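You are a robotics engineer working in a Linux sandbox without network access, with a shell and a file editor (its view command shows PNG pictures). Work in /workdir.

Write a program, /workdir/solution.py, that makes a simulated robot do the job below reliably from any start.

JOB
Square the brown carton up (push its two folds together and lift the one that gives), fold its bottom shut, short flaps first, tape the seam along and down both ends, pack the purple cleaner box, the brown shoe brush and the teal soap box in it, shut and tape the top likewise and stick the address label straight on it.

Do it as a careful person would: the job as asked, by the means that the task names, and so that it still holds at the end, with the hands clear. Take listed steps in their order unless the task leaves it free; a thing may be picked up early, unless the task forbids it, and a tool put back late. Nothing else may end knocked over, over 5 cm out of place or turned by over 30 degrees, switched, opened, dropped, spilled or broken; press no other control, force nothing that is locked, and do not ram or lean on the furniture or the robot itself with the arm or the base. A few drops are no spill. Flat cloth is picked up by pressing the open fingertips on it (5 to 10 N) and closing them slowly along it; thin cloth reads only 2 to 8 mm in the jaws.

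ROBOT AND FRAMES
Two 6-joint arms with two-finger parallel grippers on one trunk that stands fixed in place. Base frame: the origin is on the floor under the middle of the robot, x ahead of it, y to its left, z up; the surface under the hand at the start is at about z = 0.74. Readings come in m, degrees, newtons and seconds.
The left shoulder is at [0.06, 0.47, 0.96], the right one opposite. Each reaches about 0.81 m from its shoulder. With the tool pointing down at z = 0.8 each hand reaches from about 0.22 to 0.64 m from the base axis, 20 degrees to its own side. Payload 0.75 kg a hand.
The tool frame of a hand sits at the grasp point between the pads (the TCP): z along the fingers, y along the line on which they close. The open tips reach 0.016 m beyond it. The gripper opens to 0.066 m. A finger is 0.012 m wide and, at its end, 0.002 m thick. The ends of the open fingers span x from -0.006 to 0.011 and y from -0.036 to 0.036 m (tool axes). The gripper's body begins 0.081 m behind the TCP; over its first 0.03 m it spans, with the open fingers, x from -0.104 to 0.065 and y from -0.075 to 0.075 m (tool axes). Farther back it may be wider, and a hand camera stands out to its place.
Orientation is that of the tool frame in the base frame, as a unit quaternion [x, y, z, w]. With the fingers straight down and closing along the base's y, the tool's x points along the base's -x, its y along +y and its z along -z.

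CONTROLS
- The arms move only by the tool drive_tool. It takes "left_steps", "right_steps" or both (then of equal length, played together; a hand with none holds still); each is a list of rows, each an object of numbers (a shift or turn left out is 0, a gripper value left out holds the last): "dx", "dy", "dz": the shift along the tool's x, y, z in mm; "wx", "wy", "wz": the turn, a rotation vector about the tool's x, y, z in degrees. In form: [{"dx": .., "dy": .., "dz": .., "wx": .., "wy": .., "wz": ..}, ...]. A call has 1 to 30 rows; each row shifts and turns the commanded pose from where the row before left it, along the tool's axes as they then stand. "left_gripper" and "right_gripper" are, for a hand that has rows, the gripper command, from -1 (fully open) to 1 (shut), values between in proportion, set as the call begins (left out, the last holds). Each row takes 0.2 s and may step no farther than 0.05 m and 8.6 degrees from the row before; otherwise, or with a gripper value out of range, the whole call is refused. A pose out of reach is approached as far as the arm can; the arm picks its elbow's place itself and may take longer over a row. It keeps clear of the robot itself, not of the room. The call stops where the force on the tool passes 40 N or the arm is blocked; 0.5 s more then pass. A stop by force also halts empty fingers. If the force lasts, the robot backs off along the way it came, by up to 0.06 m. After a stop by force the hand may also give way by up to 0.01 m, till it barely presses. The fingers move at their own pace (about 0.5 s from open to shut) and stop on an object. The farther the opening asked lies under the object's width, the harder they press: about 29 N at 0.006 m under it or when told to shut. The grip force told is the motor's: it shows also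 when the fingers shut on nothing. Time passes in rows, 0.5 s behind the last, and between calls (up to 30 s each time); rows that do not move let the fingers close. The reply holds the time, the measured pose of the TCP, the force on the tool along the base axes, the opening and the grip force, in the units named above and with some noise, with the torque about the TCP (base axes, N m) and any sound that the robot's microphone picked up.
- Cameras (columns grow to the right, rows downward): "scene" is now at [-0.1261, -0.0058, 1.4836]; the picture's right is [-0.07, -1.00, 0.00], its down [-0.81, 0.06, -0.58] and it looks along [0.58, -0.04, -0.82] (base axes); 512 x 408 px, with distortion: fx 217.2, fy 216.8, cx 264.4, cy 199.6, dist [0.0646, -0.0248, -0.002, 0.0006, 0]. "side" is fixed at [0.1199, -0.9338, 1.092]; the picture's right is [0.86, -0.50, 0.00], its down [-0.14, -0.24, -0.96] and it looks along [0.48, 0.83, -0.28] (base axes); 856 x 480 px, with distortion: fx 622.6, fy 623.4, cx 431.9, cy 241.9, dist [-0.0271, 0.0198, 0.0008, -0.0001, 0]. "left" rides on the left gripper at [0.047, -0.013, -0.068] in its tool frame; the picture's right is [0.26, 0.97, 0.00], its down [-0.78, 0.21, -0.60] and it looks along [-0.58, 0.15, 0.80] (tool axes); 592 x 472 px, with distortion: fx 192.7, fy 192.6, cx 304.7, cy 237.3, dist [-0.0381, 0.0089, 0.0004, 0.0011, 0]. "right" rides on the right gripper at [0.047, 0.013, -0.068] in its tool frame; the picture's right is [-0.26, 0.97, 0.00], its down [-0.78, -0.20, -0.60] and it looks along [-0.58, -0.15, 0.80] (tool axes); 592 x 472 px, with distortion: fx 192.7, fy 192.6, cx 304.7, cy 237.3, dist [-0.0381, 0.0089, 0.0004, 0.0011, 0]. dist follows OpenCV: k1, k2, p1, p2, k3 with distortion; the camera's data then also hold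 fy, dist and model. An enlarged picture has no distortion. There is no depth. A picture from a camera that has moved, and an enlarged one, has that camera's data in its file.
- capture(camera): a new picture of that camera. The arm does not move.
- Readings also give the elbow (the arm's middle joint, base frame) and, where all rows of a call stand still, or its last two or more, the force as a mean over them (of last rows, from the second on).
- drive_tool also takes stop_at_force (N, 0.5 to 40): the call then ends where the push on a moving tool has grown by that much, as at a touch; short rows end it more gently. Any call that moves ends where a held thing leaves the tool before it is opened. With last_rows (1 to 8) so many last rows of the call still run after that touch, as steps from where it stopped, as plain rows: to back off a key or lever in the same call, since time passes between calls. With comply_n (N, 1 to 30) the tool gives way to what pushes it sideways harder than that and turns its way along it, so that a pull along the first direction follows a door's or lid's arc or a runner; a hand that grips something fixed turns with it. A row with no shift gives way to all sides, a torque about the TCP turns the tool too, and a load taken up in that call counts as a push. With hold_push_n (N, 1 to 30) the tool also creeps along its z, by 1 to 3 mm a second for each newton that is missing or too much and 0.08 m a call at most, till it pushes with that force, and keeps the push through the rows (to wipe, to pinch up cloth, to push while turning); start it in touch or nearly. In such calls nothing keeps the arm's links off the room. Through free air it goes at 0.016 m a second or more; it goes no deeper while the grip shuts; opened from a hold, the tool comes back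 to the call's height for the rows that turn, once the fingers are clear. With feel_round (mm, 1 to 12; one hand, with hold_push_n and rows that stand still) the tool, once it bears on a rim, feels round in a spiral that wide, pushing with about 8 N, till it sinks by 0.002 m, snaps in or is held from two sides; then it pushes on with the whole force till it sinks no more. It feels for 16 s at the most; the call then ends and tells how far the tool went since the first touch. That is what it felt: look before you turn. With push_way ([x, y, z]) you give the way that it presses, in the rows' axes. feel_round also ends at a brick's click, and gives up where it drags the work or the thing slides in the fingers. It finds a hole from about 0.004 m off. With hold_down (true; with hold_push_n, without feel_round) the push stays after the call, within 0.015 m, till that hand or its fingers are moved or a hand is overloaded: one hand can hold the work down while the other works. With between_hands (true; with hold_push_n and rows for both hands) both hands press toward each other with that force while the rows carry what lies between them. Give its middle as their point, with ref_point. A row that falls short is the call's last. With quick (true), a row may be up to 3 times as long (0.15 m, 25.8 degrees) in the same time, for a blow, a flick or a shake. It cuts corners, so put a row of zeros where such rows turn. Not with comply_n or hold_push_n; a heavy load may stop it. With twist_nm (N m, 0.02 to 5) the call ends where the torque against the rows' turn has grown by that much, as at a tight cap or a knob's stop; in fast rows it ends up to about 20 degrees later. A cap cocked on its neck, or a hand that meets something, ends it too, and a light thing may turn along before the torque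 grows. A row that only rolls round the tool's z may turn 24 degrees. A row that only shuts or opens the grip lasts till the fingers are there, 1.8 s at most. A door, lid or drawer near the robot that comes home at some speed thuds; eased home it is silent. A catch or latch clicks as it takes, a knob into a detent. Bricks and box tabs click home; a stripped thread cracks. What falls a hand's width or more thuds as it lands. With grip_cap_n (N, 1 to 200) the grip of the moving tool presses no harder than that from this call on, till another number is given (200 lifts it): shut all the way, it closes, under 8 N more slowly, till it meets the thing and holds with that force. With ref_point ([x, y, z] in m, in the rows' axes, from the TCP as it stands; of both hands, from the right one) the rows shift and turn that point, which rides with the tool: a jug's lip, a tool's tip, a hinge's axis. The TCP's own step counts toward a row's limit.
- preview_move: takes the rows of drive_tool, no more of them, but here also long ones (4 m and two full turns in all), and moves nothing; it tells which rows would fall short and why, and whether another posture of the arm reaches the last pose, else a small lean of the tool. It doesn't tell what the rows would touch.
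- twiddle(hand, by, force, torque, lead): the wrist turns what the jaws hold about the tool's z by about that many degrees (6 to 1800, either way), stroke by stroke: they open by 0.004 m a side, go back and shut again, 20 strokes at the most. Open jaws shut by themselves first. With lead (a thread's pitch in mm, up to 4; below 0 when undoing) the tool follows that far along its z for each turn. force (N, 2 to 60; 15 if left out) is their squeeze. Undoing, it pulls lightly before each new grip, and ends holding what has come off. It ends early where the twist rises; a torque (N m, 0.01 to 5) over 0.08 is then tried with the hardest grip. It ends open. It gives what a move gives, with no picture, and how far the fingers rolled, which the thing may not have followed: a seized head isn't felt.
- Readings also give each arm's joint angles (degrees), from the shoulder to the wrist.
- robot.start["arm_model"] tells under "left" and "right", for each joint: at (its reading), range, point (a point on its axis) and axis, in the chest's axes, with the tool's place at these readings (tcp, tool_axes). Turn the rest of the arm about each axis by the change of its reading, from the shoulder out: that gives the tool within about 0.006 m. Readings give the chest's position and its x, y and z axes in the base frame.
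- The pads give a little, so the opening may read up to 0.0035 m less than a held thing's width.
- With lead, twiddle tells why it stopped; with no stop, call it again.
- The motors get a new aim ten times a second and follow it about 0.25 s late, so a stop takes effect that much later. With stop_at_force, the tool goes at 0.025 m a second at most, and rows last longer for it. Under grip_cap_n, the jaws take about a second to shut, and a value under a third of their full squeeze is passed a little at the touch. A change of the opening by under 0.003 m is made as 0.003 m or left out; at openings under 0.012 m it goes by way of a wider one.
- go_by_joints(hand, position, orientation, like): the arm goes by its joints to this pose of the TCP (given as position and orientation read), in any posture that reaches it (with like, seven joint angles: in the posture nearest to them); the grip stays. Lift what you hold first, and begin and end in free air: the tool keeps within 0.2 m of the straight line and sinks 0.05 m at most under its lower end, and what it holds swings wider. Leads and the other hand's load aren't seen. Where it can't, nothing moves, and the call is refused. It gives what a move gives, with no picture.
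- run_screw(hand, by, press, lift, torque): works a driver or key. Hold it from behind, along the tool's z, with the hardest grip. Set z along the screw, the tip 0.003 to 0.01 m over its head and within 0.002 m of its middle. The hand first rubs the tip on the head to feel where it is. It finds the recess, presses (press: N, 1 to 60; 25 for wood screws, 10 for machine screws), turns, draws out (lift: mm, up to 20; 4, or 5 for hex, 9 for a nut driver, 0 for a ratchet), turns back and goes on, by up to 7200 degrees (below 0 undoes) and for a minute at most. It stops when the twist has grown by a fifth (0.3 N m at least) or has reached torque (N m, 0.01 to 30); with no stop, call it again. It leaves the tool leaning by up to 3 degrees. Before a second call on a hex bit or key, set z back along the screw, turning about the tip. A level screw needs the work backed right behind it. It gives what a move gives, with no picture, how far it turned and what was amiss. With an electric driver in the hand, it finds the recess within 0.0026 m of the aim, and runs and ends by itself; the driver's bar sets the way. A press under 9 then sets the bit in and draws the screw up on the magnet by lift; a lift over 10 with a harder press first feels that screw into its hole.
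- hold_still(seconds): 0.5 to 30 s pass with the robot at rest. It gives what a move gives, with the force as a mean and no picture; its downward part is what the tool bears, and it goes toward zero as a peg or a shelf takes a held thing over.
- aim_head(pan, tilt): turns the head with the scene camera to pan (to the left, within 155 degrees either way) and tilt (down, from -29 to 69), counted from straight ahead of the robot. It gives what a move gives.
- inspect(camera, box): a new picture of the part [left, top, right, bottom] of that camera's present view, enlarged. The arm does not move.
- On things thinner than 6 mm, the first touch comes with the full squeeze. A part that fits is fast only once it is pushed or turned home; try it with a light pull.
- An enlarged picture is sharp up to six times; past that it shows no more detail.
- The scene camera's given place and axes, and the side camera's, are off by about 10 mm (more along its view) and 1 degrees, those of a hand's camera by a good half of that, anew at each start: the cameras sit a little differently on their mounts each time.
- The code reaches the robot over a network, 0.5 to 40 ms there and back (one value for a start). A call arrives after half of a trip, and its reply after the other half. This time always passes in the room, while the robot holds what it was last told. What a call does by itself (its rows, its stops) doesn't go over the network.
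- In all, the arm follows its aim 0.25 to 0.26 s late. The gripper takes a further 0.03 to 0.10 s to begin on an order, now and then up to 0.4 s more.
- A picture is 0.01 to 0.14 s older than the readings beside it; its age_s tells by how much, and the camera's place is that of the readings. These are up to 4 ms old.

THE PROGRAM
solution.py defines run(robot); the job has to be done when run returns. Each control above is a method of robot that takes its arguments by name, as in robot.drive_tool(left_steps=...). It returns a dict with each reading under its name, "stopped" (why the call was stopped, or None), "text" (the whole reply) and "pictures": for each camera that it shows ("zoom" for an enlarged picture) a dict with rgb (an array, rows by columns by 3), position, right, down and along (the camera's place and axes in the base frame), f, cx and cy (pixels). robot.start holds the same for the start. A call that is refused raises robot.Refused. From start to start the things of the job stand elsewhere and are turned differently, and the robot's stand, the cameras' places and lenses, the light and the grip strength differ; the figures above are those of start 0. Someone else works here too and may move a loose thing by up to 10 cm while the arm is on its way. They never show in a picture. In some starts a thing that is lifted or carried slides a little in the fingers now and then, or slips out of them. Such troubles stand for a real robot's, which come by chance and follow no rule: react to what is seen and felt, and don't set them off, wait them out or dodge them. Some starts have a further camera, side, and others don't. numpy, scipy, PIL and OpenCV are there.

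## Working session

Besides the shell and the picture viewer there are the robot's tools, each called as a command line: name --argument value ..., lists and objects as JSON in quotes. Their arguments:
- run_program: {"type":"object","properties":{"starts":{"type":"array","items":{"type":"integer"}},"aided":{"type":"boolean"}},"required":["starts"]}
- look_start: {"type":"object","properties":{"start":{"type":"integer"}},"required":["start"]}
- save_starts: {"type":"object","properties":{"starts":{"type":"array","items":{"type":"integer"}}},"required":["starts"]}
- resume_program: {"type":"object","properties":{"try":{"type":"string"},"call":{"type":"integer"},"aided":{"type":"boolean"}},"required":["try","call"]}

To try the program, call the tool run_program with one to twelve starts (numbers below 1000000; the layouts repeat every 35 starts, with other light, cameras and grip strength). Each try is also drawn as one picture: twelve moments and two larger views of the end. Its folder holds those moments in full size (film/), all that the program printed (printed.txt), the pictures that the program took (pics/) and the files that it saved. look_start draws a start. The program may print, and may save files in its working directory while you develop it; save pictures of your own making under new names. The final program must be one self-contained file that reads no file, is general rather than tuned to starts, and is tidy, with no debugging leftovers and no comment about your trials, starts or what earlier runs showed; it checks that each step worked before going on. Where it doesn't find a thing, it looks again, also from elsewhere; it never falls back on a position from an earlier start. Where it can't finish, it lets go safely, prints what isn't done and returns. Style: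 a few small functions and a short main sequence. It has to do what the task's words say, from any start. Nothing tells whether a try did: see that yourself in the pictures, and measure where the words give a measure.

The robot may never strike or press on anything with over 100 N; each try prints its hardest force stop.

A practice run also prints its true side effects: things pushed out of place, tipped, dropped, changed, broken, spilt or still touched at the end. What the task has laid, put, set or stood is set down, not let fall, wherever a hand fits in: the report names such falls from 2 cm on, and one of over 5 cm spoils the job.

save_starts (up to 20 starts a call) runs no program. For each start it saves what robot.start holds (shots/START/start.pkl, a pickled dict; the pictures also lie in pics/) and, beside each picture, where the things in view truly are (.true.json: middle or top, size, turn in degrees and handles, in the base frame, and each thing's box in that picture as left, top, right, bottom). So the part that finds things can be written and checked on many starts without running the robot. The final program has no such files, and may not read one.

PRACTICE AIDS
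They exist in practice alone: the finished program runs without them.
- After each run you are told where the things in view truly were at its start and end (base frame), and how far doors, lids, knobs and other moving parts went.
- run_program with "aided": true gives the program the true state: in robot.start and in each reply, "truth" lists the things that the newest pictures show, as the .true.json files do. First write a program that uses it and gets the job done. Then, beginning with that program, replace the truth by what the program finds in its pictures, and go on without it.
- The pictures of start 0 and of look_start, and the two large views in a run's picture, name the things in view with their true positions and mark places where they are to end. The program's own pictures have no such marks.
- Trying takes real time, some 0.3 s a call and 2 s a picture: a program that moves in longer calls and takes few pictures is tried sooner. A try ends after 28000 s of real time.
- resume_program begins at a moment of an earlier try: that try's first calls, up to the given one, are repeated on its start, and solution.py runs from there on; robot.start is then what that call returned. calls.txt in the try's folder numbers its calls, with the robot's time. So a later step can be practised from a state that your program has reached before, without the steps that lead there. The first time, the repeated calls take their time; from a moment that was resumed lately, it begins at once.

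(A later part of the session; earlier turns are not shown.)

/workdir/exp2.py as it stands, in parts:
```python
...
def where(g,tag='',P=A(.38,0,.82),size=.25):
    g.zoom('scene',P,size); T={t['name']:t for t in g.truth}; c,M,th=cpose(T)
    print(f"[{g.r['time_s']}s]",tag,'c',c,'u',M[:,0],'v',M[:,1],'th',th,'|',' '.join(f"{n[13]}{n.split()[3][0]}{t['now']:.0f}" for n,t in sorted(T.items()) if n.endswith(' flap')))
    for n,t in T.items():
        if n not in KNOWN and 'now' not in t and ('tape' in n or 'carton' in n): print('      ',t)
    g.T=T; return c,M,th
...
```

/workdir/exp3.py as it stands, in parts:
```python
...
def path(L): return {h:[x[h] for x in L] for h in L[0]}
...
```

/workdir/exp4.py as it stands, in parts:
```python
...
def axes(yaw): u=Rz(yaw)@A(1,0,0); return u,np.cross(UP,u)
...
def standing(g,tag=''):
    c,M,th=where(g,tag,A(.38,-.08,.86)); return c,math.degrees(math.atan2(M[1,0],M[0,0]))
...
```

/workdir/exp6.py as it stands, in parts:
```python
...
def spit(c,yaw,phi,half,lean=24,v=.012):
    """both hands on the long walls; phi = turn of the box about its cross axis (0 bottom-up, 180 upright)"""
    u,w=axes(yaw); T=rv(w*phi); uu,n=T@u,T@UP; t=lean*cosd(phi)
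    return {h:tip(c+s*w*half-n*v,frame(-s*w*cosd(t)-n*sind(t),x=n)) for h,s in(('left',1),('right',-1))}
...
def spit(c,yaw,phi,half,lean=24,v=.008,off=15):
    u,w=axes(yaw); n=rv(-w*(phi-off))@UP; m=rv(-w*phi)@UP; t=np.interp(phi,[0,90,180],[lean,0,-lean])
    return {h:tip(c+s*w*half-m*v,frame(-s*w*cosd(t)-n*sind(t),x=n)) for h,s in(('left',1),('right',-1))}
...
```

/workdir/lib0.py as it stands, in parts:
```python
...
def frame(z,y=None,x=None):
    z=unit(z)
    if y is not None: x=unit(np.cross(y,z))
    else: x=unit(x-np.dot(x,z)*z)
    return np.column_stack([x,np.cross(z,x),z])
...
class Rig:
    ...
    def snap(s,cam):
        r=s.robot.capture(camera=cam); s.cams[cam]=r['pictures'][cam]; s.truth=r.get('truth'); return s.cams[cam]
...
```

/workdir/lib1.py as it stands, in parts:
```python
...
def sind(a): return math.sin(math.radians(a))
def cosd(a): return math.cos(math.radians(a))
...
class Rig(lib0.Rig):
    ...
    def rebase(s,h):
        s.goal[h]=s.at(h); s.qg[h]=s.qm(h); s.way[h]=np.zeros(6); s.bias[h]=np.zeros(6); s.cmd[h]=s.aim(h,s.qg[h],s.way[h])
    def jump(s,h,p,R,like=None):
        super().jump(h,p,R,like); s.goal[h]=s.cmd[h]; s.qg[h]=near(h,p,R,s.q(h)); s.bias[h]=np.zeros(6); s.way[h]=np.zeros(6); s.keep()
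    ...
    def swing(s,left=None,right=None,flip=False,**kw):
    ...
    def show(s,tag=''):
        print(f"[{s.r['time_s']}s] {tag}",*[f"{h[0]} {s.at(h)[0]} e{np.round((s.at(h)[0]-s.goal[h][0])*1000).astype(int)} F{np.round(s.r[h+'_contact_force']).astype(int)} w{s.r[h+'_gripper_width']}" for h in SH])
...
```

resume_program --try "052_start5" --call 299 --aided true

```text
start 5: the program ran to its end; ended at 359 s after 7 calls; force stops 0; side effects: pk carton is still touched; pk carton back is still touched; picture: runs/053_start5/film.png
truly, at the start (base frame, m): brown carton middle [0.474, -0.001, 0.742], turned -88.0 degrees; purple cleaner box middle [0.288, 0.168, 0.761], turned -93.0 degrees; brown carton inside top [0.434, -0.002, 0.818], turned -88.0 degrees; brown shoe brush middle [0.436, 0.203, 0.756], turned -80.0 degrees; teal soap box middle [0.297, 0.042, 0.754], turned -168.0 degrees; address label middle [0.595, 0.175, 0.815], turned -94.0 degrees; brown carton front bottom flap middle [0.39, -0.003, 0.742], turned to 0.0 degrees (shut 90.0, open 0.0); brown carton back bottom flap middle [0.394, -0.153, 0.751], turned to 0.0 degrees (shut 90.0, open 0.0); brown carton left bottom flap middle [0.393, 0.032, 0.748], turned to 0.0 degrees (shut 90.0, open 0.0); brown carton left wall middle [0.473, 0.034, 0.748], turned to 2.0 degrees (shut 90.0, open 0.0); brown carton back wall middle [0.478, -0.151, 0.751], turned to 178.0 degrees (shut 90.0, open 0.0); label feeder middle [0.633, 0.172, 0.777], turned -94.0 degrees; brown carton left top flap middle [0.553, 0.036, 0.748], turned to 0.0 degrees (shut 90.0, open 0.0); brown carton front top flap middle [0.557, 0.001, 0.742], turned to 0.0 degrees (shut 90.0, open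 0.0); brown carton back top flap middle [0.561, -0.149, 0.751], turned to 0.0 degrees (shut 90.0, open 0.0); folded teal t-shirt middle [0.428, 0.513, 0.771], turned -89.0 degrees
truly, at the end (base frame, m): brown carton middle [0.406, -0.112, 0.861], turned -18.0 degrees; purple cleaner box middle [0.309, 0.352, 0.761], turned 179.0 degrees; brown carton inside top [0.43, -0.039, 0.901], turned -18.0 degrees; brown shoe brush middle [0.449, 0.349, 0.756], turned 1.0 degrees; teal soap box middle [0.568, 0.348, 0.754], turned -179.0 degrees; address label middle [0.595, 0.175, 0.815], turned -94.0 degrees; brown carton back wall middle [0.45, 0.035, 0.861], turned to 88.3 degrees (shut 90.0, open 0.0); brown carton front bottom flap middle [0.418, -0.076, 0.907], turned to 90.5 degrees (shut 90.0, open 0.0); brown carton back bottom flap middle [0.438, -0.001, 0.907], turned to 90.3 degrees (shut 90.0, open 0.0); brown carton front top flap middle [0.406, -0.112, 0.778], turned to 0.8 degrees (shut 90.0, open 0.0); brown carton back top flap middle [0.45, 0.034, 0.778], turned to 0.9 degrees (shut 90.0, open 0.0); brown carton right bottom flap middle [0.497, -0.063, 0.899], turned to 96.1 degrees (shut 90.0, open 0.0); brown carton left bottom flap middle [0.358, -0.014, 0.9], turned to 95.3 degrees (shut 90.0, open 0.0); brown carton right wall middle [0.534, -0.074, 0.861], turned to 91.7 degrees (shut 90.0, open 0.0); brown carton left wall middle [0.322, -0.003, 0.861], turned to 91.7 degrees (shut 90.0, open 0.0); brown carton left top flap middle [0.322, -0.003, 0.782], turned to 0.0 degrees (shut 90.0, open 0.0)
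truly, parts that move: brown carton front bottom flap turns from 90 (shut) to 0 (open) degrees: 0 at the start, 0 to 90.5 on the way, 90.5 at the end; brown carton back bottom flap turns from 90 (shut) to 0 (open) degrees: 0 at the start, 0 to 90.3 on the way, 90.3 at the end; brown carton left bottom flap turns from 90 (shut) to 0 (open) degrees: 0 at the start, 0 to 95.7 on the way, 95.3 at the end; brown carton left wall turns from 90 (shut) to 0 (open) degrees: 2 at the start, 2 to 91.7 on the way, 91.7 at the end; brown carton back wall turns from 90 (shut) to 0 (open) degrees: 178 at the start, 88.3 to 178 on the way, 88.3 at the end; brown carton left top flap turns from 90 (shut) to 0 (open) degrees: 0 at the start, 0 to 0 on the way, 0 at the end; brown carton front top flap turns from 90 (shut) to 0 (open) degrees: 0 at the start, 0 to 0.9 on the way, 0.8 at the end; brown carton back top flap turns from 90 (shut) to 0 (open) degrees: 0 at the start, 0 to 0.9 on the way, 0.9 at the end
state from /workdir/runs/052_start5/rig.pkl
[353.9s] start c [ 0.425 -0.046  0.861] u [ 0.95  -0.311 -0.001] v [-0.001  0.    -1.   ] th 91.7 | bb90 bt1 fb90 ft1 lb95 lt0 rb96
[355.3s] touch l [0.461 0.049 0.86 ] e[4 4 0] F[-14  13   4] w0.0658 r [ 0.399 -0.14   0.856] e[ 2 -2 -3] F[-10 -12   5] w0.0658
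[358.0s] squeezed l [0.468 0.051 0.857] e[11  6 -3] F[-12  22   4] w0.0655 r [ 0.403 -0.138  0.853] e[ 6  1 -7] F[-13 -20   5] w0.0658
time_s: 358.0
left_position: [0.4681, 0.0506, 0.8567]
left_orientation: [-0.556, 0.627, -0.237, -0.493]
left_contact_force: [-12.3, 21.5, 3.9]
left_mean force: [-12.66, 19.56, 4.41]
left_ft_torque: [-0.33, 0.2, -0.54]
left_gripper_width: 0.0655
left_gripper_force: 0.1
left_joint angles: [27.6, 54.8, 0.0, 64.7, 71.1, 74.6, 80.0]
left_elbow: [0.3079, 0.34, 1.0842]
right_position: [0.403, -0.1375, 0.8529]
right_orientation: [0.72, 0.43, 0.371, -0.398]
right_contact_force: [-13.3, -19.5, 5.4]
right_mean force: [-12.91, -18.4, 5.41]
right_ft_torque: [0.51, -0.04, 0.58]
right_gripper_width: 0.0658
right_gripper_force: 0.1
right_joint angles: [26.8, 28.4, 0.0, 122.4, 113.0, 50.6, 45.7]
right_elbow: [0.234, -0.3821, 1.1959]
left joints allow a turn about the tool's z of: [250.0, -90.0]
right joints allow a turn about the tool's z of: [130.0, -220.0]
chest position: [0.0, 0.0001, 0.96]
chest axes: [[1.0, 0.0, 0.0], [0.0, 1.0, 0.0], [0.0, 0.0, 1.0]]
head pan, tilt: [4.0, 45.3]
[358.0s] squeezed c [ 0.428 -0.039  0.861] u [ 0.948 -0.318  0.001] v [ 0.001 -0.    -1.   ] th 91.7 | bb90 bt1 fb90 ft1 lb95 rb96 rt0
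[359.2s] 1 l [0.467 0.052 0.879] e[10  7 -5] F[13  9 -7] w0.0655 r [ 0.402 -0.136  0.873] e[  5   3 -10] F[  2 -13 -10] w0.0658
[359.2s] 1 c [ 0.428 -0.039  0.861] u [ 0.949 -0.317  0.001] v [ 0.001 -0.    -1.   ] th 91.7 | bb90 bt1 fb90 ft1 lb95 rb96 rt0
```

```bash
cd /workdir; grep -v "^state" runs/033_start5/printed.txt | cut -c1-200 | head -20; ls runs/015_start5; cat runs/015_start5/solution.py 2>/dev/null | tail -22
cat > solution.py <<'E'
import sys
sys.path.insert(0,'/workdir')
from exp6 import *
@guard
def run(robot):
    g=Rig(robot); c,yaw=standing(g,'start'); half=.082
    for grip,lean,F in((1,24,12),(-1,24,25),(-1,12,12)):
        kw=dict(between_hands=True,hold_push_n=F); print('---',grip,lean,F)
        P=lambda dz=0,o=0:spit(c+UP*dz,yaw,0,half+o,lean=lean,off=0,v=.008)
        g.go(**P(0,.02),lg_=grip,rg=grip,wait=2); g.go(**P(),mm=8); g.show('touch')
        g.go(**P(),wait=10,**kw); g.show('squeezed')
        g.go(**P(.02),mm=5,**kw); g.show('up'); where(g,'up')
        g.go(**P(0),mm=5,**kw)
        for h in SH: g.rebase(h)
        g.go(**P(0,.025)); c,yaw=standing(g,'free')
        for h in SH: g.jump(h,*P(0,.025)[h])
E
```

```text
[91.4s] start c [0.381 0.003 0.819] u [-0.173 -0.985 -0.002] v [ 0.985 -0.173  0.001] th 92.6 | bb0 bt0 lb-0 lt0 rb0 rt0
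[99.1s] pre l [0.264 0.136 0.831] e[ 1 -2 -1] F[-4  9  3] w0.035 r [ 0.226 -0.083  0.831] e[ 1  0 -1] F[ -1 -11   2] w0.035
[99.1s] pre c [0.382 0.004 0.819] u [-0.167 -0.986 -0.002] v [ 0.986 -0.167  0.001] th 92.6 | bb-1 bt0 fb1 lb-0 lt0 rb0 rt0
[101.6s] in c [0.388 0.003 0.819] u [-0.163 -0.987  0.   ] v [ 0.987 -0.163 -0.003] th 91.1 | bb-1 bt0 fb1 lb-0 lt0 rb0 rt0
[103.2s] pinched l [0.299 0.132 0.835] e[1 0 4] F[  4 -12   0] w0.0024 r [ 0.261 -0.09   0.83 ] e[ 2 -1 -1] F[2 4 6] w0.0024
[103.2s] pinched c [ 0.386 -0.002  0.819] u [-0.159 -0.987 -0.   ] v [ 0.987 -0.159  0.002] th 89.6 | bb-1 bt0 fb1 lb-2 lt0 rb2 rt0
[104.4s] lift l [0.294 0.129 0.904] e[2 0 3] F[-1  0 -8] w0.0024 r [ 0.259 -0.093  0.904] e[0 0 2] F[-2  0 -8] w0.0024
[104.4s] lift c [ 0.379 -0.006  0.868] u [-0.164 -0.986  0.013] v [ 0.966 -0.163 -0.203] th 89.5 | bb-1 bt0 fb1 lb-1 lt0 rb2 rt0
[105.8s] mid l [0.292 0.12  0.965] e[ 0  0 -1] F[-7 10 -4] w0.0024 r [ 0.272 -0.102  0.965] e[-1  1  0] F[ -7 -11  -4] w0.0024
[105.8s] mid c [ 0.362 -0.009  0.889] u [-0.117 -0.992  0.042] v [ 0.8   -0.119 -0.588] th 89.3 | bb-1 bt0 fb1 lb1 lt0 rb2 rt0
[107.5s] up l [0.316 0.112 1.002] e[-1  0  0] F[-14  12  -7] w0.0024 r [ 0.316 -0.111  1.002] e[ 0  1 -1] F[-15 -11  -6] w0.0024
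[107.5s] up c [ 0.338 -0.012  0.893] u [ 0.002 -0.997  0.076] v [ 0.317 -0.071 -0.946] th 88.5 | bb-1 bt0 fb1 lb1 lt0 rb1 rt0
[109.3s] weak l [0.352 0.112 0.998] e[ 3  0 -1] F[-15  12  -5] w0.0038 r [ 0.351 -0.113  1.   ] e[ 2 -1  0] F[-18 -14  -6] w0.0032
[109.3s] weak c [ 0.372 -0.014  0.89 ] u [-0.007 -0.996  0.084] v [ 0.312 -0.082 -0.947] th 88.4 | bb-1 bt0 fb1 lb-0 lt0 rb-0 rt0
[111.1s] down l [0.35  0.112 0.973] e[1 0 4] F[ 5 -5 11] w0.0038 r [ 0.349 -0.114  0.97 ] e[ 1 -2  0] F[ 6  6 11] w0.0049
[111.1s] down c [ 0.365 -0.009  0.871] u [-0.014 -1.    -0.001] v [ 0.24  -0.003 -0.971] th 94.5 | bb-1 fb1 ft12 lb-4 lt0 rb2 rt0
[114.0s] free c [ 0.409 -0.014  0.861] u [ 0.013 -1.    -0.   ] v [-0.001  0.    -1.   ] th 91.2 | bb0 fb0 ft1 lb-1 lt0 rb1 rt0
calls.txt
film
film.png
pics
printed.txt
solution.py
import sys
sys.path.insert(0,'/workdir')
from exp1 import *
@guard
def run(robot):
    g=Rig(robot); T=truth(g)
    park(g,T['purple cleaner box'],(.305,.355),0)
    park(g,T['brown shoe brush'],(.45,.35),0)
    park(g,T['teal soap box'],(.56,.35),0)
    g.go(left=(A(.33,.25,.92),DOWN),right=(A(.40,-.2,.92),DOWN))
    T=truth(g); g.state()
    for n in('purple cleaner box','brown shoe brush','teal soap box'): print(T[n]['centre'],T[n]['yaw'])
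    c,yaw=carton(T); u=Rz(yaw)@A(1,0,0)
    R=Rx(15)@DOWN
    p=c+u*.12; p[2]=.752
    g.go(right=[tip(p+UP*.05,R),tip(p-UP*.025,R)],mm=20,rg=-1); g.show('press')
    g.go(right=tip(p-UP*.025+A(-.12,0,0),R),mm=15); g.show('drag')
    g.go(right=tip(p+UP*.1+A(-.12,0,0),R)); T=truth(g); g.state()
    g.zoom('scene',A(.4,0,.75),.4)
```

resume_program --try "052_start5" --call 299 --aided true

```text
start 5: the program ran to its end; ended at 373 s after 18 calls; force stops 0; side effects: pk carton back is still touched; picture: runs/054_start5/film.png
truly, at the start (base frame, m): brown carton middle [0.474, -0.001, 0.742], turned -88.0 degrees; purple cleaner box middle [0.288, 0.168, 0.761], turned -93.0 degrees; brown carton inside top [0.434, -0.002, 0.818], turned -88.0 degrees; brown shoe brush middle [0.436, 0.203, 0.756], turned -80.0 degrees; teal soap box middle [0.297, 0.042, 0.754], turned -168.0 degrees; address label middle [0.595, 0.175, 0.815], turned -94.0 degrees; brown carton front bottom flap middle [0.39, -0.003, 0.742], turned to 0.0 degrees (shut 90.0, open 0.0); brown carton back bottom flap middle [0.394, -0.153, 0.751], turned to 0.0 degrees (shut 90.0, open 0.0); brown carton left bottom flap middle [0.393, 0.032, 0.748], turned to 0.0 degrees (shut 90.0, open 0.0); brown carton left wall middle [0.473, 0.034, 0.748], turned to 2.0 degrees (shut 90.0, open 0.0); brown carton back wall middle [0.478, -0.151, 0.751], turned to 178.0 degrees (shut 90.0, open 0.0); label feeder middle [0.633, 0.172, 0.777], turned -94.0 degrees; brown carton left top flap middle [0.553, 0.036, 0.748], turned to 0.0 degrees (shut 90.0, open 0.0); brown carton front top flap middle [0.557, 0.001, 0.742], turned to 0.0 degrees (shut 90.0, open 0.0); brown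 carton back top flap middle [0.561, -0.149, 0.751], turned to 0.0 degrees (shut 90.0, open 0.0); folded teal t-shirt middle [0.428, 0.513, 0.771], turned -89.0 degrees
truly, at the end (base frame, m): brown carton middle [0.413, -0.097, 0.861], turned -21.0 degrees; purple cleaner box middle [0.309, 0.352, 0.761], turned 179.0 degrees; brown carton inside top [0.441, -0.025, 0.901], turned -21.0 degrees; brown shoe brush middle [0.449, 0.349, 0.756], turned 1.0 degrees; teal soap box middle [0.568, 0.348, 0.754], turned -179.0 degrees; address label middle [0.595, 0.175, 0.815], turned -94.0 degrees; brown carton back wall middle [0.464, 0.048, 0.861], turned to 88.3 degrees (shut 90.0, open 0.0); brown carton front bottom flap middle [0.427, -0.061, 0.907], turned to 90.5 degrees (shut 90.0, open 0.0); brown carton back bottom flap middle [0.45, 0.013, 0.907], turned to 90.2 degrees (shut 90.0, open 0.0); brown carton front top flap middle [0.413, -0.096, 0.778], turned to 0.2 degrees (shut 90.0, open 0.0); brown carton back top flap middle [0.464, 0.048, 0.778], turned to 0.9 degrees (shut 90.0, open 0.0); brown carton right bottom flap middle [0.507, -0.052, 0.899], turned to 95.9 degrees (shut 90.0, open 0.0); brown carton left bottom flap middle [0.37, 0.003, 0.9], turned to 95.1 degrees (shut 90.0, open 0.0); brown carton right wall middle [0.543, -0.064, 0.861], turned to 91.7 degrees (shut 90.0, open 0.0); brown carton left wall middle [0.334, 0.016, 0.861], turned to 91.7 degrees (shut 90.0, open 0.0); brown carton right top flap middle [0.543, -0.064, 0.782], turned to 0.3 degrees (shut 90.0, open 0.0)
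truly, parts that move: brown carton front bottom flap turns from 90 (shut) to 0 (open) degrees: 0 at the start, 0 to 90.5 on the way, 90.5 at the end; brown carton back bottom flap turns from 90 (shut) to 0 (open) degrees: 0 at the start, 0 to 90.3 on the way, 90.2 at the end; brown carton left bottom flap turns from 90 (shut) to 0 (open) degrees: 0 at the start, 0 to 95.4 on the way, 95.1 at the end; brown carton left wall turns from 90 (shut) to 0 (open) degrees: 2 at the start, 2 to 91.7 on the way, 91.7 at the end; brown carton back wall turns from 90 (shut) to 0 (open) degrees: 178 at the start, 88.3 to 178 on the way, 88.3 at the end; brown carton left top flap turns from 90 (shut) to 0 (open) degrees: 0 at the start, 0 to 0 on the way, 0 at the end; brown carton front top flap turns from 90 (shut) to 0 (open) degrees: 0 at the start, 0 to 0.9 on the way, 0.2 at the end; brown carton back top flap turns from 90 (shut) to 0 (open) degrees: 0 at the start, 0 to 0.9 on the way, 0.9 at the end
state from /workdir/runs/052_start5/rig.pkl
[353.9s] start c [ 0.425 -0.046  0.861] u [ 0.95  -0.311 -0.001] v [-0.001  0.    -1.   ] th 91.7 | bb90 bt1 fb90 ft1 lb95 lt0 rb96
--- 1 24 12
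[357.0s] touch l [0.458 0.048 0.858] e[ 2  3 -2] F[-12  10   5] w0.0 r [ 0.398 -0.139  0.857] e[ 2 -1 -3] F[ -8 -10   4] w0.0
[359.8s] squeezed l [0.467 0.051 0.856] e[12  5 -4] F[-10  20   4] w0.0 r [ 0.403 -0.135  0.852] e[ 8  3 -7] F[-14 -20   6] w0.0
[361.3s] up l [0.469 0.051 0.873] e[13  6 -7] F[11 15 -6] w0.0 r [ 0.401 -0.132  0.863] e[  5   6 -17] F[ -9 -24 -11] w0.0
[361.3s] up c [ 0.429 -0.035  0.862] u [ 0.929 -0.369  0.   ] v [ 0.003  0.007 -1.   ] th 91.7 | bb90 bt1 fb90 ft0 lb95 rb96 rt0
[363.7s] free c [ 0.422 -0.05   0.861] u [ 0.941 -0.337 -0.001] v [-0.001  0.001 -1.   ] th 91.7 | bb90 bt1 fb90 ft0 lb95 lt0 rb96
--- -1 24 25
[367.6s] touch l [0.458 0.043 0.857] e[ 3  2 -3] F[-14  11   4] w0.0658 r [ 0.391 -0.144  0.856] e[ 1 -3 -4] F[ -9 -10   5] w0.0661
[370.4s] squeezed l [0.483 0.053 0.851] e[28 12 -9] F[-7 33  5] w0.0651 r [ 0.402 -0.131  0.847] e[ 12  10 -13] F[-17 -32   7] w0.0661
[371.9s] up l [0.491 0.06  0.867] e[ 36  19 -13] F[11 34 -6] w0.0651 r [ 0.402 -0.122  0.858] e[ 12  19 -22] F[-10 -27 -10] w0.0661
[371.9s] up c [ 0.433 -0.026  0.862] u [ 0.934 -0.358  0.002] v [ 0.007  0.012 -1.   ] th 91.7 | bb90 bt1 fb90 ft0 lb95 rb96 rt0
   STOP stopped in row 3 (left hand): the arm was blocked (hand on something outside); the commanded pose is now the measured one
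HALT stopped in row 3 (left hand): the arm was blocked (hand on something outside); the commanded pose is now the measured one
```

```bash
cd /workdir; cat > solution.py <<'E'
import sys
sys.path.insert(0,'/workdir')
from exp6 import *
@guard
def run(robot):
    g=Rig(robot); c,yaw=standing(g,'start'); half=.082
    for grip,lean,pre in((1,24,.018),(-1,24,.018)):
        print('---',grip,lean,pre)
        P=lambda dz=0,o=0:spit(c+UP*dz,yaw,0,half+o,lean=lean,off=0,v=.015)
        g.go(**P(0,.02),lg_=grip,rg=grip,wait=2); g.go(**P(),mm=8); g.show('touch')
        g.go(**P(0,-pre),mm=5); g.show('squeezed'); g.snap('right'); g.snap('left')
        for dz in(.015,.03,.045):
            g.go(**P(dz,-pre),mm=5); g.show('up'); where(g,'up')
        g.snap('right'); g.snap('left')
        g.go(**P(0,-pre),mm=5)
        g.go(**P(0,.025)); c,yaw=standing(g,'free')
E
```

```text
(no output)
```

resume_program --try "052_start5" --call 299 --aided true

```text
start 5: the program ran to its end; ended at 377 s after 34 calls; force stops 0; side effects: none; picture: runs/055_start5/film.png
truly, at the start (base frame, m): brown carton middle [0.474, -0.001, 0.742], turned -88.0 degrees; purple cleaner box middle [0.288, 0.168, 0.761], turned -93.0 degrees; brown carton inside top [0.434, -0.002, 0.818], turned -88.0 degrees; brown shoe brush middle [0.436, 0.203, 0.756], turned -80.0 degrees; teal soap box middle [0.297, 0.042, 0.754], turned -168.0 degrees; address label middle [0.595, 0.175, 0.815], turned -94.0 degrees; brown carton front bottom flap middle [0.39, -0.003, 0.742], turned to 0.0 degrees (shut 90.0, open 0.0); brown carton back bottom flap middle [0.394, -0.153, 0.751], turned to 0.0 degrees (shut 90.0, open 0.0); brown carton left bottom flap middle [0.393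, 0.032, 0.748], turned to 0.0 degrees (shut 90.0, open 0.0); brown carton left wall middle [0.473, 0.034, 0.748], turned to 2.0 degrees (shut 90.0, open 0.0); brown carton back wall middle [0.478, -0.151, 0.751], turned to 178.0 degrees (shut 90.0, open 0.0); label feeder middle [0.633, 0.172, 0.777], turned -94.0 degrees; brown carton left top flap middle [0.553, 0.036, 0.748], turned to 0.0 degrees (shut 90.0, open 0.0); brown carton front top flap middle [0.557, 0.001, 0.742], turned to 0.0 degrees (shut 90.0, open 0.0); brown carton back top flap middle [0.561, -0.149, 0.751], turned to 0.0 degrees (shut 90.0, open 0.0); folded teal t-shirt middle [0.428, 0.513, 0.771], turned -89.0 degrees
truly, at the end (base frame, m): brown carton middle [0.404, -0.105, 0.861], turned -22.0 degrees; purple cleaner box middle [0.309, 0.352, 0.761], turned 179.0 degrees; brown carton inside top [0.432, -0.034, 0.901], turned -22.0 degrees; brown shoe brush middle [0.449, 0.349, 0.756], turned 1.0 degrees; teal soap box middle [0.568, 0.348, 0.754], turned -179.0 degrees; address label middle [0.595, 0.175, 0.815], turned -94.0 degrees; brown carton back wall middle [0.457, 0.039, 0.861], turned to 88.3 degrees (shut 90.0, open 0.0); brown carton back top flap middle [0.456, 0.039, 0.778], turned to 0.7 degrees (shut 90.0, open 0.0); brown carton front top flap middle [0.404, -0.105, 0.778], turned to 0.2 degrees (shut 90.0, open 0.0); brown carton back bottom flap middle [0.442, 0.004, 0.907], turned to 90.2 degrees (shut 90.0, open 0.0); brown carton front bottom flap middle [0.418, -0.07, 0.907], turned to 90.5 degrees (shut 90.0, open 0.0); brown carton right bottom flap middle [0.498, -0.061, 0.899], turned to 96.0 degrees (shut 90.0, open 0.0); brown carton left bottom flap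 middle [0.362, -0.004, 0.9], turned to 95.2 degrees (shut 90.0, open 0.0); brown carton right wall middle [0.534, -0.074, 0.861], turned to 91.7 degrees (shut 90.0, open 0.0); brown carton left wall middle [0.326, 0.009, 0.861], turned to 91.7 degrees (shut 90.0, open 0.0); brown carton left top flap middle [0.326, 0.009, 0.782], turned to 0.0 degrees (shut 90.0, open 0.0)
truly, parts that move: brown carton front bottom flap turns from 90 (shut) to 0 (open) degrees: 0 at the start, 0 to 90.5 on the way, 90.5 at the end; brown carton back bottom flap turns from 90 (shut) to 0 (open) degrees: 0 at the start, 0 to 90.3 on the way, 90.2 at the end; brown carton left bottom flap turns from 90 (shut) to 0 (open) degrees: 0 at the start, 0 to 95.4 on the way, 95.2 at the end; brown carton left wall turns from 90 (shut) to 0 (open) degrees: 2 at the start, 2 to 91.7 on the way, 91.7 at the end; brown carton back wall turns from 90 (shut) to 0 (open) degrees: 178 at the start, 88.3 to 178 on the way, 88.3 at the end; brown carton left top flap turns from 90 (shut) to 0 (open) degrees: 0 at the start, 0 to 0 on the way, 0 at the end; brown carton front top flap turns from 90 (shut) to 0 (open) degrees: 0 at the start, 0 to 0.9 on the way, 0.2 at the end; brown carton back top flap turns from 90 (shut) to 0 (open) degrees: 0 at the start, 0 to 0.9 on the way, 0.7 at the end
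uns/052_start5/rig.pkl
[353.9s] start c [ 0.425 -0.046  0.861] u [ 0.95  -0.311 -0.001] v [-0.001  0.    -1.   ] th 91.7 | bb90 bt1 fb90 ft1 lb95 lt0 rb96
--- 1 24 0.018
[356.9s] touch l [0.458 0.048 0.852] e[ 3  2 -1] F[-6  7  4] w0.0 r [ 0.397 -0.139  0.85 ] e[ 2 -1 -3] F[ -8 -10   5] w0.0
[358.2s] squeezed l [0.471 0.051 0.848] e[21 23 -5] F[-9 25  5] w0.0 r [ 0.406 -0.133  0.843] e[  4 -12  -9] F[-16 -26   6] w0.0
[359.6s] up l [0.471 0.052 0.865] e[21 23 -3] F[22  7 -7] w0.0 r [ 0.404 -0.133  0.858] e[  3 -12 -10] F[  5 -12 -11] w0.0
[359.6s] up c [ 0.427 -0.033  0.861] u [ 0.937 -0.351 -0.001] v [-0.001  0.    -1.   ] th 91.7 | bb90 bt1 fb90 ft1 lb95 lt0 rb96
[360.8s] up l [0.471 0.052 0.88 ] e[21 24 -2] F[21  8 -6] w0.0 r [ 0.405 -0.133  0.873] e[  4 -12 -10] F[  5 -12 -10] w0.0
[360.8s] up c [ 0.427 -0.033  0.861] u [ 0.935 -0.353 -0.001] v [-0.001  0.    -1.   ] th 91.7 | bb90 bt1 fb90 ft1 lb95 lt0 rb96
[362.2s] up l [0.474 0.051 0.899] e[24 23  1] F[ 8 16 -6] w0.0 r [ 0.406 -0.132  0.888] e[  5 -11 -10] F[ -8 -22 -10] w0.0
[362.2s] up c [ 0.43  -0.032  0.862] u [ 0.925 -0.379 -0.001] v [ 0.004  0.012 -1.   ] th 91.7 | bb90 bt1 fb90 ft0 lb95 lt0 rb96
[365.8s] free c [ 0.429 -0.039  0.861] u [ 0.925 -0.38  -0.001] v [-0.001  0.    -1.   ] th 91.7 | bb90 bt1 fb90 ft0 lb95 lt0 rb96
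--- -1 24 0.018
[368.3s] touch l [0.469 0.055 0.851] e[ 3  4 -2] F[-14  13   4] w0.0658 r [ 0.394 -0.131  0.849] e[ 2 -2 -3] F[-11 -12   5] w0.0661
[369.6s] squeezed l [0.481 0.059 0.849] e[22 25 -4] F[-11  29   5] w0.0655 r [ 0.402 -0.125  0.838] e[  3 -14 -15] F[-20 -32   7] w0.0661
[371.1s] up l [0.48  0.06  0.866] e[21 26 -2] F[25  8 -6] w0.0655 r [ 0.4   -0.123  0.855] e[  1 -12 -13] F[  4 -11 -12] w0.0661
[371.1s] up c [ 0.433 -0.027  0.861] u [ 0.924 -0.383 -0.001] v [-0.001  0.001 -1.   ] th 91.7 | bb90 bt1 fb90 ft0 lb95 lt0 rb96
[372.3s] up l [0.479 0.061 0.879] e[21 27 -4] F[20 12 -6] w0.0655 r [ 0.4   -0.123  0.87 ] e[  1 -12 -13] F[  0 -14 -11] w0.0661
[372.3s] up c [ 0.433 -0.027  0.861] u [ 0.924 -0.382 -0.001] v [-0.001  0.001 -1.   ] th 91.7 | bb90 bt1 fb90 ft0 lb95 lt0 rb96
[373.7s] up l [0.481 0.061 0.896] e[23 27 -2] F[ 4 21 -7] w0.0655 r [ 0.401 -0.122  0.887] e[  2 -10 -11] F[-11 -24 -11] w0.0661
[373.7s] up c [ 0.433 -0.025  0.861] u [ 0.925 -0.379 -0.001] v [-0.001  0.001 -1.   ] th 91.7 | bb90 bt1 fb90 ft0 lb95 lt0 rb96
[377.3s] free c [ 0.43  -0.033  0.861] u [ 0.928 -0.372 -0.001] v [-0.001  0.    -1.   ] th 91.7 | bb90 bt1 fb90 ft0 lb95 lt0 rb96
```

```bash
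cd /workdir
cat > solution.py <<'E'
import sys
sys.path.insert(0,'/workdir')
from exp6 import *
def cradle(c,yaw,half,al,d):
    u,w=axes(yaw); P={}
    for h,s in(('left',1),('right',-1)):
        z=-s*w*sind(al)-UP*cosd(al); j=-s*w*cosd(al)+UP*sind(al)
        P[h]=tip(c+s*w*half+UP*(.048-d)+j*.033,frame(z,x=-u))
    return P
@guard
def run(robot):
    g=Rig(robot); c,yaw=standing(g,'start'); half=.082
    P=lambda dz=0,o=0:spit(c+UP*dz,yaw,0,half+o,lean=24,off=0,v=.015)
    g.go(**P(0,.02),lg_=1,rg=1,wait=2); g.go(**P(),mm=8); g.go(**P(0,-.018),mm=5)
    g.go(**P(.045,-.018),mm=48); g.show('fast'); where(g,'fast'); g.r=robot.hold_still(seconds=1); where(g,'later')
    g.go(**P(0,-.018),mm=5); g.go(**P(0,.025)); c,yaw=standing(g,'free')
    g.go(**P(.12,.04),lg_=-1,rg=-1)
    C=lambda dz=0,o=0:cradle(c+UP*dz,yaw,.079+o,45,.03)
    g.swing(**C(.06,.03)); g.go(**C(0,.015),settle=1); g.go(**C(0,-.018),mm=5); g.show('squeezed'); where(g,'squeezed')
    g.go(**C(.03,-.018),mm=5); g.show('up'); where(g,'up'); g.r=robot.hold_still(seconds=3); where(g,'later')
    g.go(**C(0,-.018),mm=5); g.go(**C(0,.02)); g.go(**C(.08,.03)); c,yaw=standing(g,'free')
    u,w=axes(yaw); T=lambda dz,dw:tip(c+UP*(.048+dz)+w*dw,frame(-UP,x=-u))
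    g.go(right=T(.03,-.02),rg=1); g.go(right=T(-.012,-.02),mm=4); g.show('press'); g.go(right=T(-.012,-.06),mm=5); g.show('drag'); where(g,'drag'); g.go(right=T(.05,-.06))
E
```

```text
(no output)
```

resume_program --try "052_start5" --call 299 --aided true

```text
start 5: the program ran to its end; ended at 392 s after 30 calls; force stops 0; side effects: none; picture: runs/056_start5/film.png
truly, at the start (base frame, m): brown carton middle [0.474, -0.001, 0.742], turned -88.0 degrees; purple cleaner box middle [0.288, 0.168, 0.761], turned -93.0 degrees; brown carton inside top [0.434, -0.002, 0.818], turned -88.0 degrees; brown shoe brush middle [0.436, 0.203, 0.756], turned -80.0 degrees; teal soap box middle [0.297, 0.042, 0.754], turned -168.0 degrees; address label middle [0.595, 0.175, 0.815], turned -94.0 degrees; brown carton front bottom flap middle [0.39, -0.003, 0.742], turned to 0.0 degrees (shut 90.0, open 0.0); brown carton back bottom flap middle [0.394, -0.153, 0.751], turned to 0.0 degrees (shut 90.0, open 0.0); brown carton left bottom flap middle [0.393, 0.032, 0.748], turned to 0.0 degrees (shut 90.0, open 0.0); brown carton left wall middle [0.473, 0.034, 0.748], turned to 2.0 degrees (shut 90.0, open 0.0); brown carton back wall middle [0.478, -0.151, 0.751], turned to 178.0 degrees (shut 90.0, open 0.0); label feeder middle [0.633, 0.172, 0.777], turned -94.0 degrees; brown carton left top flap middle [0.553, 0.036, 0.748], turned to 0.0 degrees (shut 90.0, open 0.0); brown carton front top flap middle [0.557, 0.001, 0.742], turned to 0.0 degrees (shut 90.0, open 0.0); brown carton back top flap middle [0.561, -0.149, 0.751], turned to 0.0 degrees (shut 90.0, open 0.0); folded teal t-shirt middle [0.428, 0.513, 0.771], turned -89.0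 degrees
truly, at the end (base frame, m): brown carton middle [0.403, -0.097, 0.861], turned -25.0 degrees; purple cleaner box middle [0.309, 0.352, 0.761], turned 179.0 degrees; brown carton inside top [0.435, -0.027, 0.901], turned -25.0 degrees; brown shoe brush middle [0.449, 0.349, 0.756], turned 1.0 degrees; teal soap box middle [0.568, 0.348, 0.754], turned -179.0 degrees; address label middle [0.595, 0.175, 0.815], turned -94.0 degrees; brown carton front bottom flap middle [0.419, -0.062, 0.907], turned to 90.5 degrees (shut 90.0, open 0.0); brown carton back bottom flap middle [0.448, 0.01, 0.907], turned to 90.2 degrees (shut 90.0, open 0.0); brown carton right bottom flap middle [0.5, -0.059, 0.899], turned to 95.7 degrees (shut 90.0, open 0.0); brown carton left bottom flap middle [0.367, 0.006, 0.9], turned to 95.0 degrees (shut 90.0, open 0.0); brown carton back wall middle [0.464, 0.044, 0.861], turned to 88.3 degrees (shut 90.0, open 0.0); brown carton right wall middle [0.534, -0.073, 0.861], turned to 91.7 degrees (shut 90.0, open 0.0); brown carton left wall middle [0.332, 0.022, 0.861], turned to 91.7 degrees (shut 90.0, open 0.0); brown carton front top flap middle [0.403, -0.096, 0.778], turned to 1.2 degrees (shut 90.0, open 0.0); brown carton back top flap middle [0.463, 0.044, 0.778], turned to 1.4 degrees (shut 90.0, open 0.0); brown carton right top flap middle [0.534, -0.074, 0.782], turned to 0.3 degrees (shut 90.0, open 0.0)
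truly, parts that move: brown carton front bottom flap turns from 90 (shut) to 0 (open) degrees: 0 at the start, 0 to 90.5 on the way, 90.5 at the end; brown carton back bottom flap turns from 90 (shut) to 0 (open) degrees: 0 at the start, 0 to 90.3 on the way, 90.2 at the end; brown carton left bottom flap turns from 90 (shut) to 0 (open) degrees: 0 at the start, 0 to 95.4 on the way, 95 at the end; brown carton left wall turns from 90 (shut) to 0 (open) degrees: 2 at the start, 2 to 91.7 on the way, 91.7 at the end; brown carton back wall turns from 90 (shut) to 0 (open) degrees: 178 at the start, 88.3 to 178 on the way, 88.3 at the end; brown carton left top flap turns from 90 (shut) to 0 (open) degrees: 0 at the start, 0 to 0 on the way, 0 at the end; brown carton front top flap turns from 90 (shut) to 0 (open) degrees: 0 at the start, -3.5 to 10.8 on the way, 1.2 at the end; brown carton back top flap turns from 90 (shut) to 0 (open) degrees: 0 at the start, 0 to 2.2 on the way, 1.4 at the end
state from /workdir/runs/052_start5/rig.pkl
[353.9s] start c [ 0.425 -0.046  0.861] u [ 0.95  -0.311 -0.001] v [-0.001  0.    -1.   ] th 91.7 | bb90 bt1 fb90 ft1 lb95 lt0 rb96
[359.1s] fast l [0.472 0.053 0.892] e[22 25 -6] F[15 11 -6] w0.0 r [ 0.404 -0.131  0.888] e[  3 -10 -10] F[  4 -11  -9] w0.0
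[359.1s] fast c [ 0.427 -0.031  0.861] u [ 0.927 -0.375  0.001] v [ 0.001 -0.    -1.   ] th 91.7 | bb90 bt1 fb90 ft1 lb95 rb96 rt0
[360.7s] later c [ 0.427 -0.031  0.861] u [ 0.927 -0.376  0.001] v [ 0.001 -0.001 -1.   ] th 91.7 | bb90 bt1 fb90 ft1 lb95 rb96 rt0
[364.2s] free c [ 0.425 -0.037  0.861] u [ 0.923 -0.385 -0.001] v [-0.001  0.    -1.   ] th 91.7 | bb90 bt1 fb90 ft1 lb95 lt0 rb96
[374.1s] squeezed l [0.466 0.031 0.912] e[22 23 -2] F[-11  27   4] w0.0661 r [ 0.411 -0.09   0.914] e[ 4 -8  0] F[-19 -27   8] w0.0661
[374.1s] squeezed c [ 0.438 -0.03   0.861] u [ 0.904 -0.427 -0.001] v [-0.001  0.    -1.   ] th 91.7 | bb90 bt2 fb90 ft-4 lb95 lt0 rb96
[376.0s] up l [0.465 0.029 0.944] e[21 21  0] F[ 3 15 -6] w0.0661 r [ 0.407 -0.089  0.932] e[  1  -7 -12] F[ -7 -13 -11] w0.0661
[376.0s] up c [ 0.436 -0.03   0.886] u [ 0.896 -0.444 -0.005] v [ 0.036  0.084 -0.996] th 91.7 | bb90 bt2 fb90 ft-1 lb95 lt0 rb96
[379.6s] later c [ 0.437 -0.03   0.888] u [ 0.894 -0.448 -0.002] v [ 0.039  0.081 -0.996] th 91.7 | bb90 bt2 fb90 ft-1 lb95 lt0 rb96
[383.7s] free c [ 0.429 -0.036  0.861] u [ 0.905 -0.426  0.001] v [ 0.001 -0.001 -1.   ] th 91.7 | bb90 bt0 fb90 ft1 lb95 rb96 rt0
[388.6s] press l [0.462 0.055 0.999] e[-1  2  5] F[ 1 -2 -4] w0.0658 r [ 0.421 -0.049  0.925] e[ 1  5 12] F[12 13 21] w0.0
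[390.9s] drag l [0.462 0.055 1.   ] e[-1  2  6] F[ 6 -5 -4] w0.0658 r [ 0.404 -0.085  0.929] e[ 1  6 16] F[11 16 10] w0.0
[390.9s] drag c [ 0.416 -0.064  0.868] u [ 0.904 -0.427 -0.001] v [ 0.059  0.128 -0.99 ] th 91.7 | bb90 bt0 fb90 ft11 lb95 rb96 rt0
```

```bash
cd /workdir
cat > solution.py <<'E'
import sys
sys.path.insert(0,'/workdir')
from exp6 import *
def endon(c,yaw,half,t,sx):
    u,w=axes(yaw)
    return {h:tip(c+s*w*half,frame(-s*w*cosd(t)-UP*sind(t),x=sx*UP)) for h,s in(('left',1),('right',-1))}
@guard
def run(robot):
    g=Rig(robot); c,yaw=standing(g,'start'); half=.080
    for sx,t in((1,0),(1,8),(1,15),(-1,8),(-1,16),(-1,26)):
        print('---',sx,t)
        P=lambda dz=0,o=0:endon(c+UP*(dz+.012),yaw+(15*0),half+o,t,sx)
        if (sx,t)==(-1,8):
            g.go(**{h:(g.goal[h][0]+UP*.1,None) for h in SH})
            for a in range(20,180,20):
                w=axes(yaw)[1]; T=rv(-w*a); g.go(**{h:(p,T@R) for h,(p,R) in endon(c+UP*.11,yaw,half+.025,0,1).items()})
            g.go(**P(.1,.025))
        g.go(**P(0,.02),lg_=-1,rg=-1); g.go(**P(0,-.012),mm=6)
        g.go(**P(.025,-.012),mm=8); g.show('up'); where(g,'up')
        g.go(**P(0,-.012),mm=8)
        g.go(**P(0,.025)); c,yaw=standing(g,'free')
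E
```

```text
(no output)
```

resume_program --try "052_start5" --call 299 --aided true

```text
start 5: the program ran to its end; ended at 407 s after 54 calls; force stops 0; side effects: none; picture: runs/057_start5/film.png
truly, at the start (base frame, m): brown carton middle [0.474, -0.001, 0.742], turned -88.0 degrees; purple cleaner box middle [0.288, 0.168, 0.761], turned -93.0 degrees; brown carton inside top [0.434, -0.002, 0.818], turned -88.0 degrees; brown shoe brush middle [0.436, 0.203, 0.756], turned -80.0 degrees; teal soap box middle [0.297, 0.042, 0.754], turned -168.0 degrees; address label middle [0.595, 0.175, 0.815], turned -94.0 degrees; brown carton front bottom flap middle [0.39, -0.003, 0.742], turned to 0.0 degrees (shut 90.0, open 0.0); brown carton back bottom flap middle [0.394, -0.153, 0.751], turned to 0.0 degrees (shut 90.0, open 0.0); brown carton left bottom flap middle [0.393, 0.032, 0.748], turned to 0.0 degrees (shut 90.0, open 0.0); brown carton left wall middle [0.473, 0.034, 0.748], turned to 2.0 degrees (shut 90.0, open 0.0); brown carton back wall middle [0.478, -0.151, 0.751], turned to 178.0 degrees (shut 90.0, open 0.0); label feeder middle [0.633, 0.172, 0.777], turned -94.0 degrees; brown carton left top flap middle [0.553, 0.036, 0.748], turned to 0.0 degrees (shut 90.0, open 0.0); brown carton front top flap middle [0.557, 0.001, 0.742], turned to 0.0 degrees (shut 90.0, open 0.0); brown carton back top flap middle [0.561, -0.149, 0.751], turned to 0.0 degrees (shut 90.0, open 0.0); folded teal t-shirt middle [0.428, 0.513, 0.771], turned -89.0 degrees
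truly, at the end (base frame, m): brown carton middle [0.449, -0.087, 0.861], turned -16.0 degrees; purple cleaner box middle [0.309, 0.352, 0.761], turned 179.0 degrees; brown carton inside top [0.469, -0.013, 0.901], turned -16.0 degrees; brown shoe brush middle [0.449, 0.349, 0.756], turned 1.0 degrees; teal soap box middle [0.568, 0.348, 0.754], turned -179.0 degrees; address label middle [0.595, 0.175, 0.815], turned -94.0 degrees; brown carton back wall middle [0.486, 0.062, 0.861], turned to 88.3 degrees (shut 90.0, open 0.0); brown carton back bottom flap middle [0.475, 0.025, 0.907], turned to 90.1 degrees (shut 90.0, open 0.0); brown carton front bottom flap middle [0.459, -0.05, 0.907], turned to 90.4 degrees (shut 90.0, open 0.0); brown carton back top flap middle [0.486, 0.061, 0.778], turned to 1.0 degrees (shut 90.0, open 0.0); brown carton front top flap middle [0.449, -0.087, 0.778], turned to -0.4 degrees (shut 90.0, open 0.0); brown carton left bottom flap middle [0.396, 0.008, 0.9], turned to 95.2 degrees (shut 90.0, open 0.0); brown carton right bottom flap middle [0.538, -0.034, 0.899], turned to 95.9 degrees (shut 90.0, open 0.0); brown carton left wall middle [0.359, 0.018, 0.861], turned to 91.7 degrees (shut 90.0, open 0.0); brown carton right wall middle [0.575, -0.043, 0.861], turned to 91.7 degrees (shut 90.0, open 0.0); label feeder middle [0.633, 0.172, 0.777], turned -94.0 degrees
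truly, parts that move: brown carton front bottom flap turns from 90 (shut) to 0 (open) degrees: 0 at the start, 0 to 90.5 on the way, 90.4 at the end; brown carton back bottom flap turns from 90 (shut) to 0 (open) degrees: 0 at the start, 0 to 90.3 on the way, 90.1 at the end; brown carton left bottom flap turns from 90 (shut) to 0 (open) degrees: 0 at the start, 0 to 95.4 on the way, 95.2 at the end; brown carton left wall turns from 90 (shut) to 0 (open) degrees: 2 at the start, 2 to 91.7 on the way, 91.7 at the end; brown carton back wall turns from 90 (shut) to 0 (open) degrees: 178 at the start, 88.3 to 178 on the way, 88.3 at the end; brown carton left top flap turns from 90 (shut) to 0 (open) degrees: 0 at the start, 0 to 0 on the way, 0 at the end; brown carton front top flap turns from 90 (shut) to 0 (open) degrees: 0 at the start, -0.7 to 0.9 on the way, -0.4 at the end; brown carton back top flap turns from 90 (shut) to 0 (open) degrees: 0 at the start, 0 to 4.8 on the way, 1 at the end
 start c [ 0.425 -0.046  0.861] u [ 0.95  -0.311 -0.001] v [-0.001  0.    -1.   ] th 91.7 | bb90 bt1 fb90 ft1 lb95 lt0 rb96
--- 1 0
[358.8s] up l [0.465 0.05  0.895] e[14 17 -3] F[19  7 -9] w0.0658 r [ 0.405 -0.134  0.894] e[ 6 -8 -4] F[  5 -11 -13] w0.0658
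[358.8s] up c [ 0.434 -0.041  0.884] u [ 0.951 -0.308 -0.002] v [-0.     0.006 -1.   ] th 91.7 | bb90 bt1 fb90 ft0 lb95 rb96 rt0
[361.1s] free c [ 0.434 -0.041  0.861] u [ 0.954 -0.3   -0.001] v [-0.001  0.001 -1.   ] th 91.7 | bb90 bt1 fb90 ft0 lb95 lt0 rb96
--- 1 8
[365.6s] up l [0.473 0.057 0.892] e[14 18 -8] F[ 20   9 -10] w0.0658 r [ 0.416 -0.13   0.898] e[ 7 -9 -3] F[  6 -11 -10] w0.0658
[365.6s] up c [ 0.444 -0.036  0.882] u [ 0.953 -0.302 -0.001] v [-0.009 -0.026 -1.   ] th 91.7 | bb90 bt1 fb90 ft-0 lb95 rb96 rt0
[367.9s] free c [ 0.443 -0.037  0.861] u [ 0.956 -0.293 -0.001] v [-0.001  0.001 -1.   ] th 91.7 | bb90 bt1 fb90 ft-0 lb95 lt0 rb96
--- 1 15
[372.3s] up l [0.481 0.063 0.895] e[13 21 -7] F[ 14  10 -10] w0.0658 r [ 0.425 -0.127  0.897] e[  6 -10  -5] F[  6 -10 -10] w0.0658
[372.3s] up c [ 0.453 -0.03   0.881] u [ 0.953 -0.304 -0.001] v [-0.004 -0.01  -1.   ] th 91.7 | bb90 bt1 fb90 ft-0 lb95 lt0 rb96
[374.6s] free c [ 0.452 -0.031  0.861] u [ 0.957 -0.29  -0.001] v [-0.001  0.    -1.   ] th 91.7 | bb90 bt1 fb90 ft-0 lb95 lt0 rb96
--- -1 8
[391.4s] up l [0.487 0.066 0.896] e[11 18 -4] F[20  5 -9] w0.0658 r [ 0.434 -0.12   0.897] e[ 6 -9 -4] F[  8 -10 -11] w0.0658
[391.4s] up c [ 0.461 -0.026  0.883] u [ 0.957 -0.291 -0.   ] v [-0.002 -0.006 -1.   ] th 91.7 | bb90 bt1 fb90 ft-0 lb95 rb96 rt0
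[393.7s] free c [ 0.461 -0.026  0.861] u [ 0.959 -0.282 -0.001] v [-0.001  0.    -1.   ] th 91.7 | bb90 bt1 fb90 ft-0 lb95 lt0 rb96
--- -1 16
[398.2s] up l [0.495 0.072 0.9  ] e[10 19 -3] F[20  4 -7] w0.0655 r [ 0.442 -0.114  0.895] e[ 4 -8 -7] F[  7  -8 -10] w0.0655
[398.2s] up c [ 0.467 -0.02   0.875] u [ 0.961 -0.277  0.003] v [-0.011 -0.05  -0.999] th 91.6 | bb90 bt1 fb90 ft-0 lb95 rb96 rt0
[400.6s] free c [ 0.466 -0.019  0.861] u [ 0.961 -0.277 -0.001] v [-0.001  0.001 -1.   ] th 91.7 | bb90 bt1 fb90 ft-0 lb95 lt0 rb96
--- -1 26
[405.1s] up l [0.5   0.079 0.906] e[11 18  0] F[ 4 12 -7] w0.0655 r [ 0.45  -0.107  0.899] e[ 6 -9 -6] F[ -4 -15  -8] w0.0658
[405.1s] up c [ 0.469 -0.011  0.861] u [ 0.96  -0.281  0.001] v [ 0.001 -0.    -1.   ] th 91.6 | bb90 bt1 fb90 ft-0 lb95 rb96 rt0
[407.4s] free c [ 0.467 -0.012  0.861] u [ 0.963 -0.271  0.   ] v [ 0.  0. -1.] th 91.7 | bb90 bt1 fb90 ft-0 lb95 rb96
```

```bash
cd /workdir
cat >> exp6.py <<'E'
def spit(c,yaw,phi,half,lean=11,v=.012,off=15):
    u,w=axes(yaw); n=rv(-w*(phi-off))@UP; m=rv(-w*phi)@UP; t=lean*n[2]
    return {h:tip(c+s*w*half-m*v,frame(-s*w*cosd(t)-n*sind(t),x=n)) for h,s in(('left',1),('right',-1))}
def flip(g,c,yaw,to,yaw2,pre=.014):
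    half=.080
    g.swing(**spit(c+UP*.1,yaw,0,half+.03),lg_=-1,rg=-1); g.go(**spit(c,yaw,0,half+.02),settle=1); where(g,'pre')
    g.go(**spit(c,yaw,0,half-pre),mm=6); g.show('squeezed'); where(g,'squeezed')
    end=A(*to,Z+.048); L=[]
    for k in np.linspace(0,1,13):
        m=min(1,k*2.5); p=c+(end-c)*m; p[2]=Z+np.interp(k,[0,.15,.35,.55,.8,1],[.145,.185,.185,.16,.15,.09])
        L.append(spit(p,yaw+(yaw2-yaw)*m,180*k,half-pre))
    for i,j in((0,1),(1,5),(5,9),(9,13)): g.go(**path(L[i:j]),mm=20); g.show(j); where(g,j)
    g.go(**spit(end+UP*.012,yaw2,180,half-pre),mm=15); g.go(**spit(end-UP*.002,yaw2,180,half-pre),mm=4); g.show('down'); where(g,'down')
    g.go(**path([spit(end,yaw2,180,half+.02),spit(end+UP*.14,yaw2,180,half+.05)]),mm=20); where(g,'free')
E
cat > solution.py <<'E'
import sys
sys.path.insert(0,'/workdir')
from exp6 import *
@guard
def run(robot):
    g=Rig(robot); c,yaw=standing(g,'start')
    flip(g,c,yaw,(.37,-.05),-16)
E
```

```text
(no output)
```

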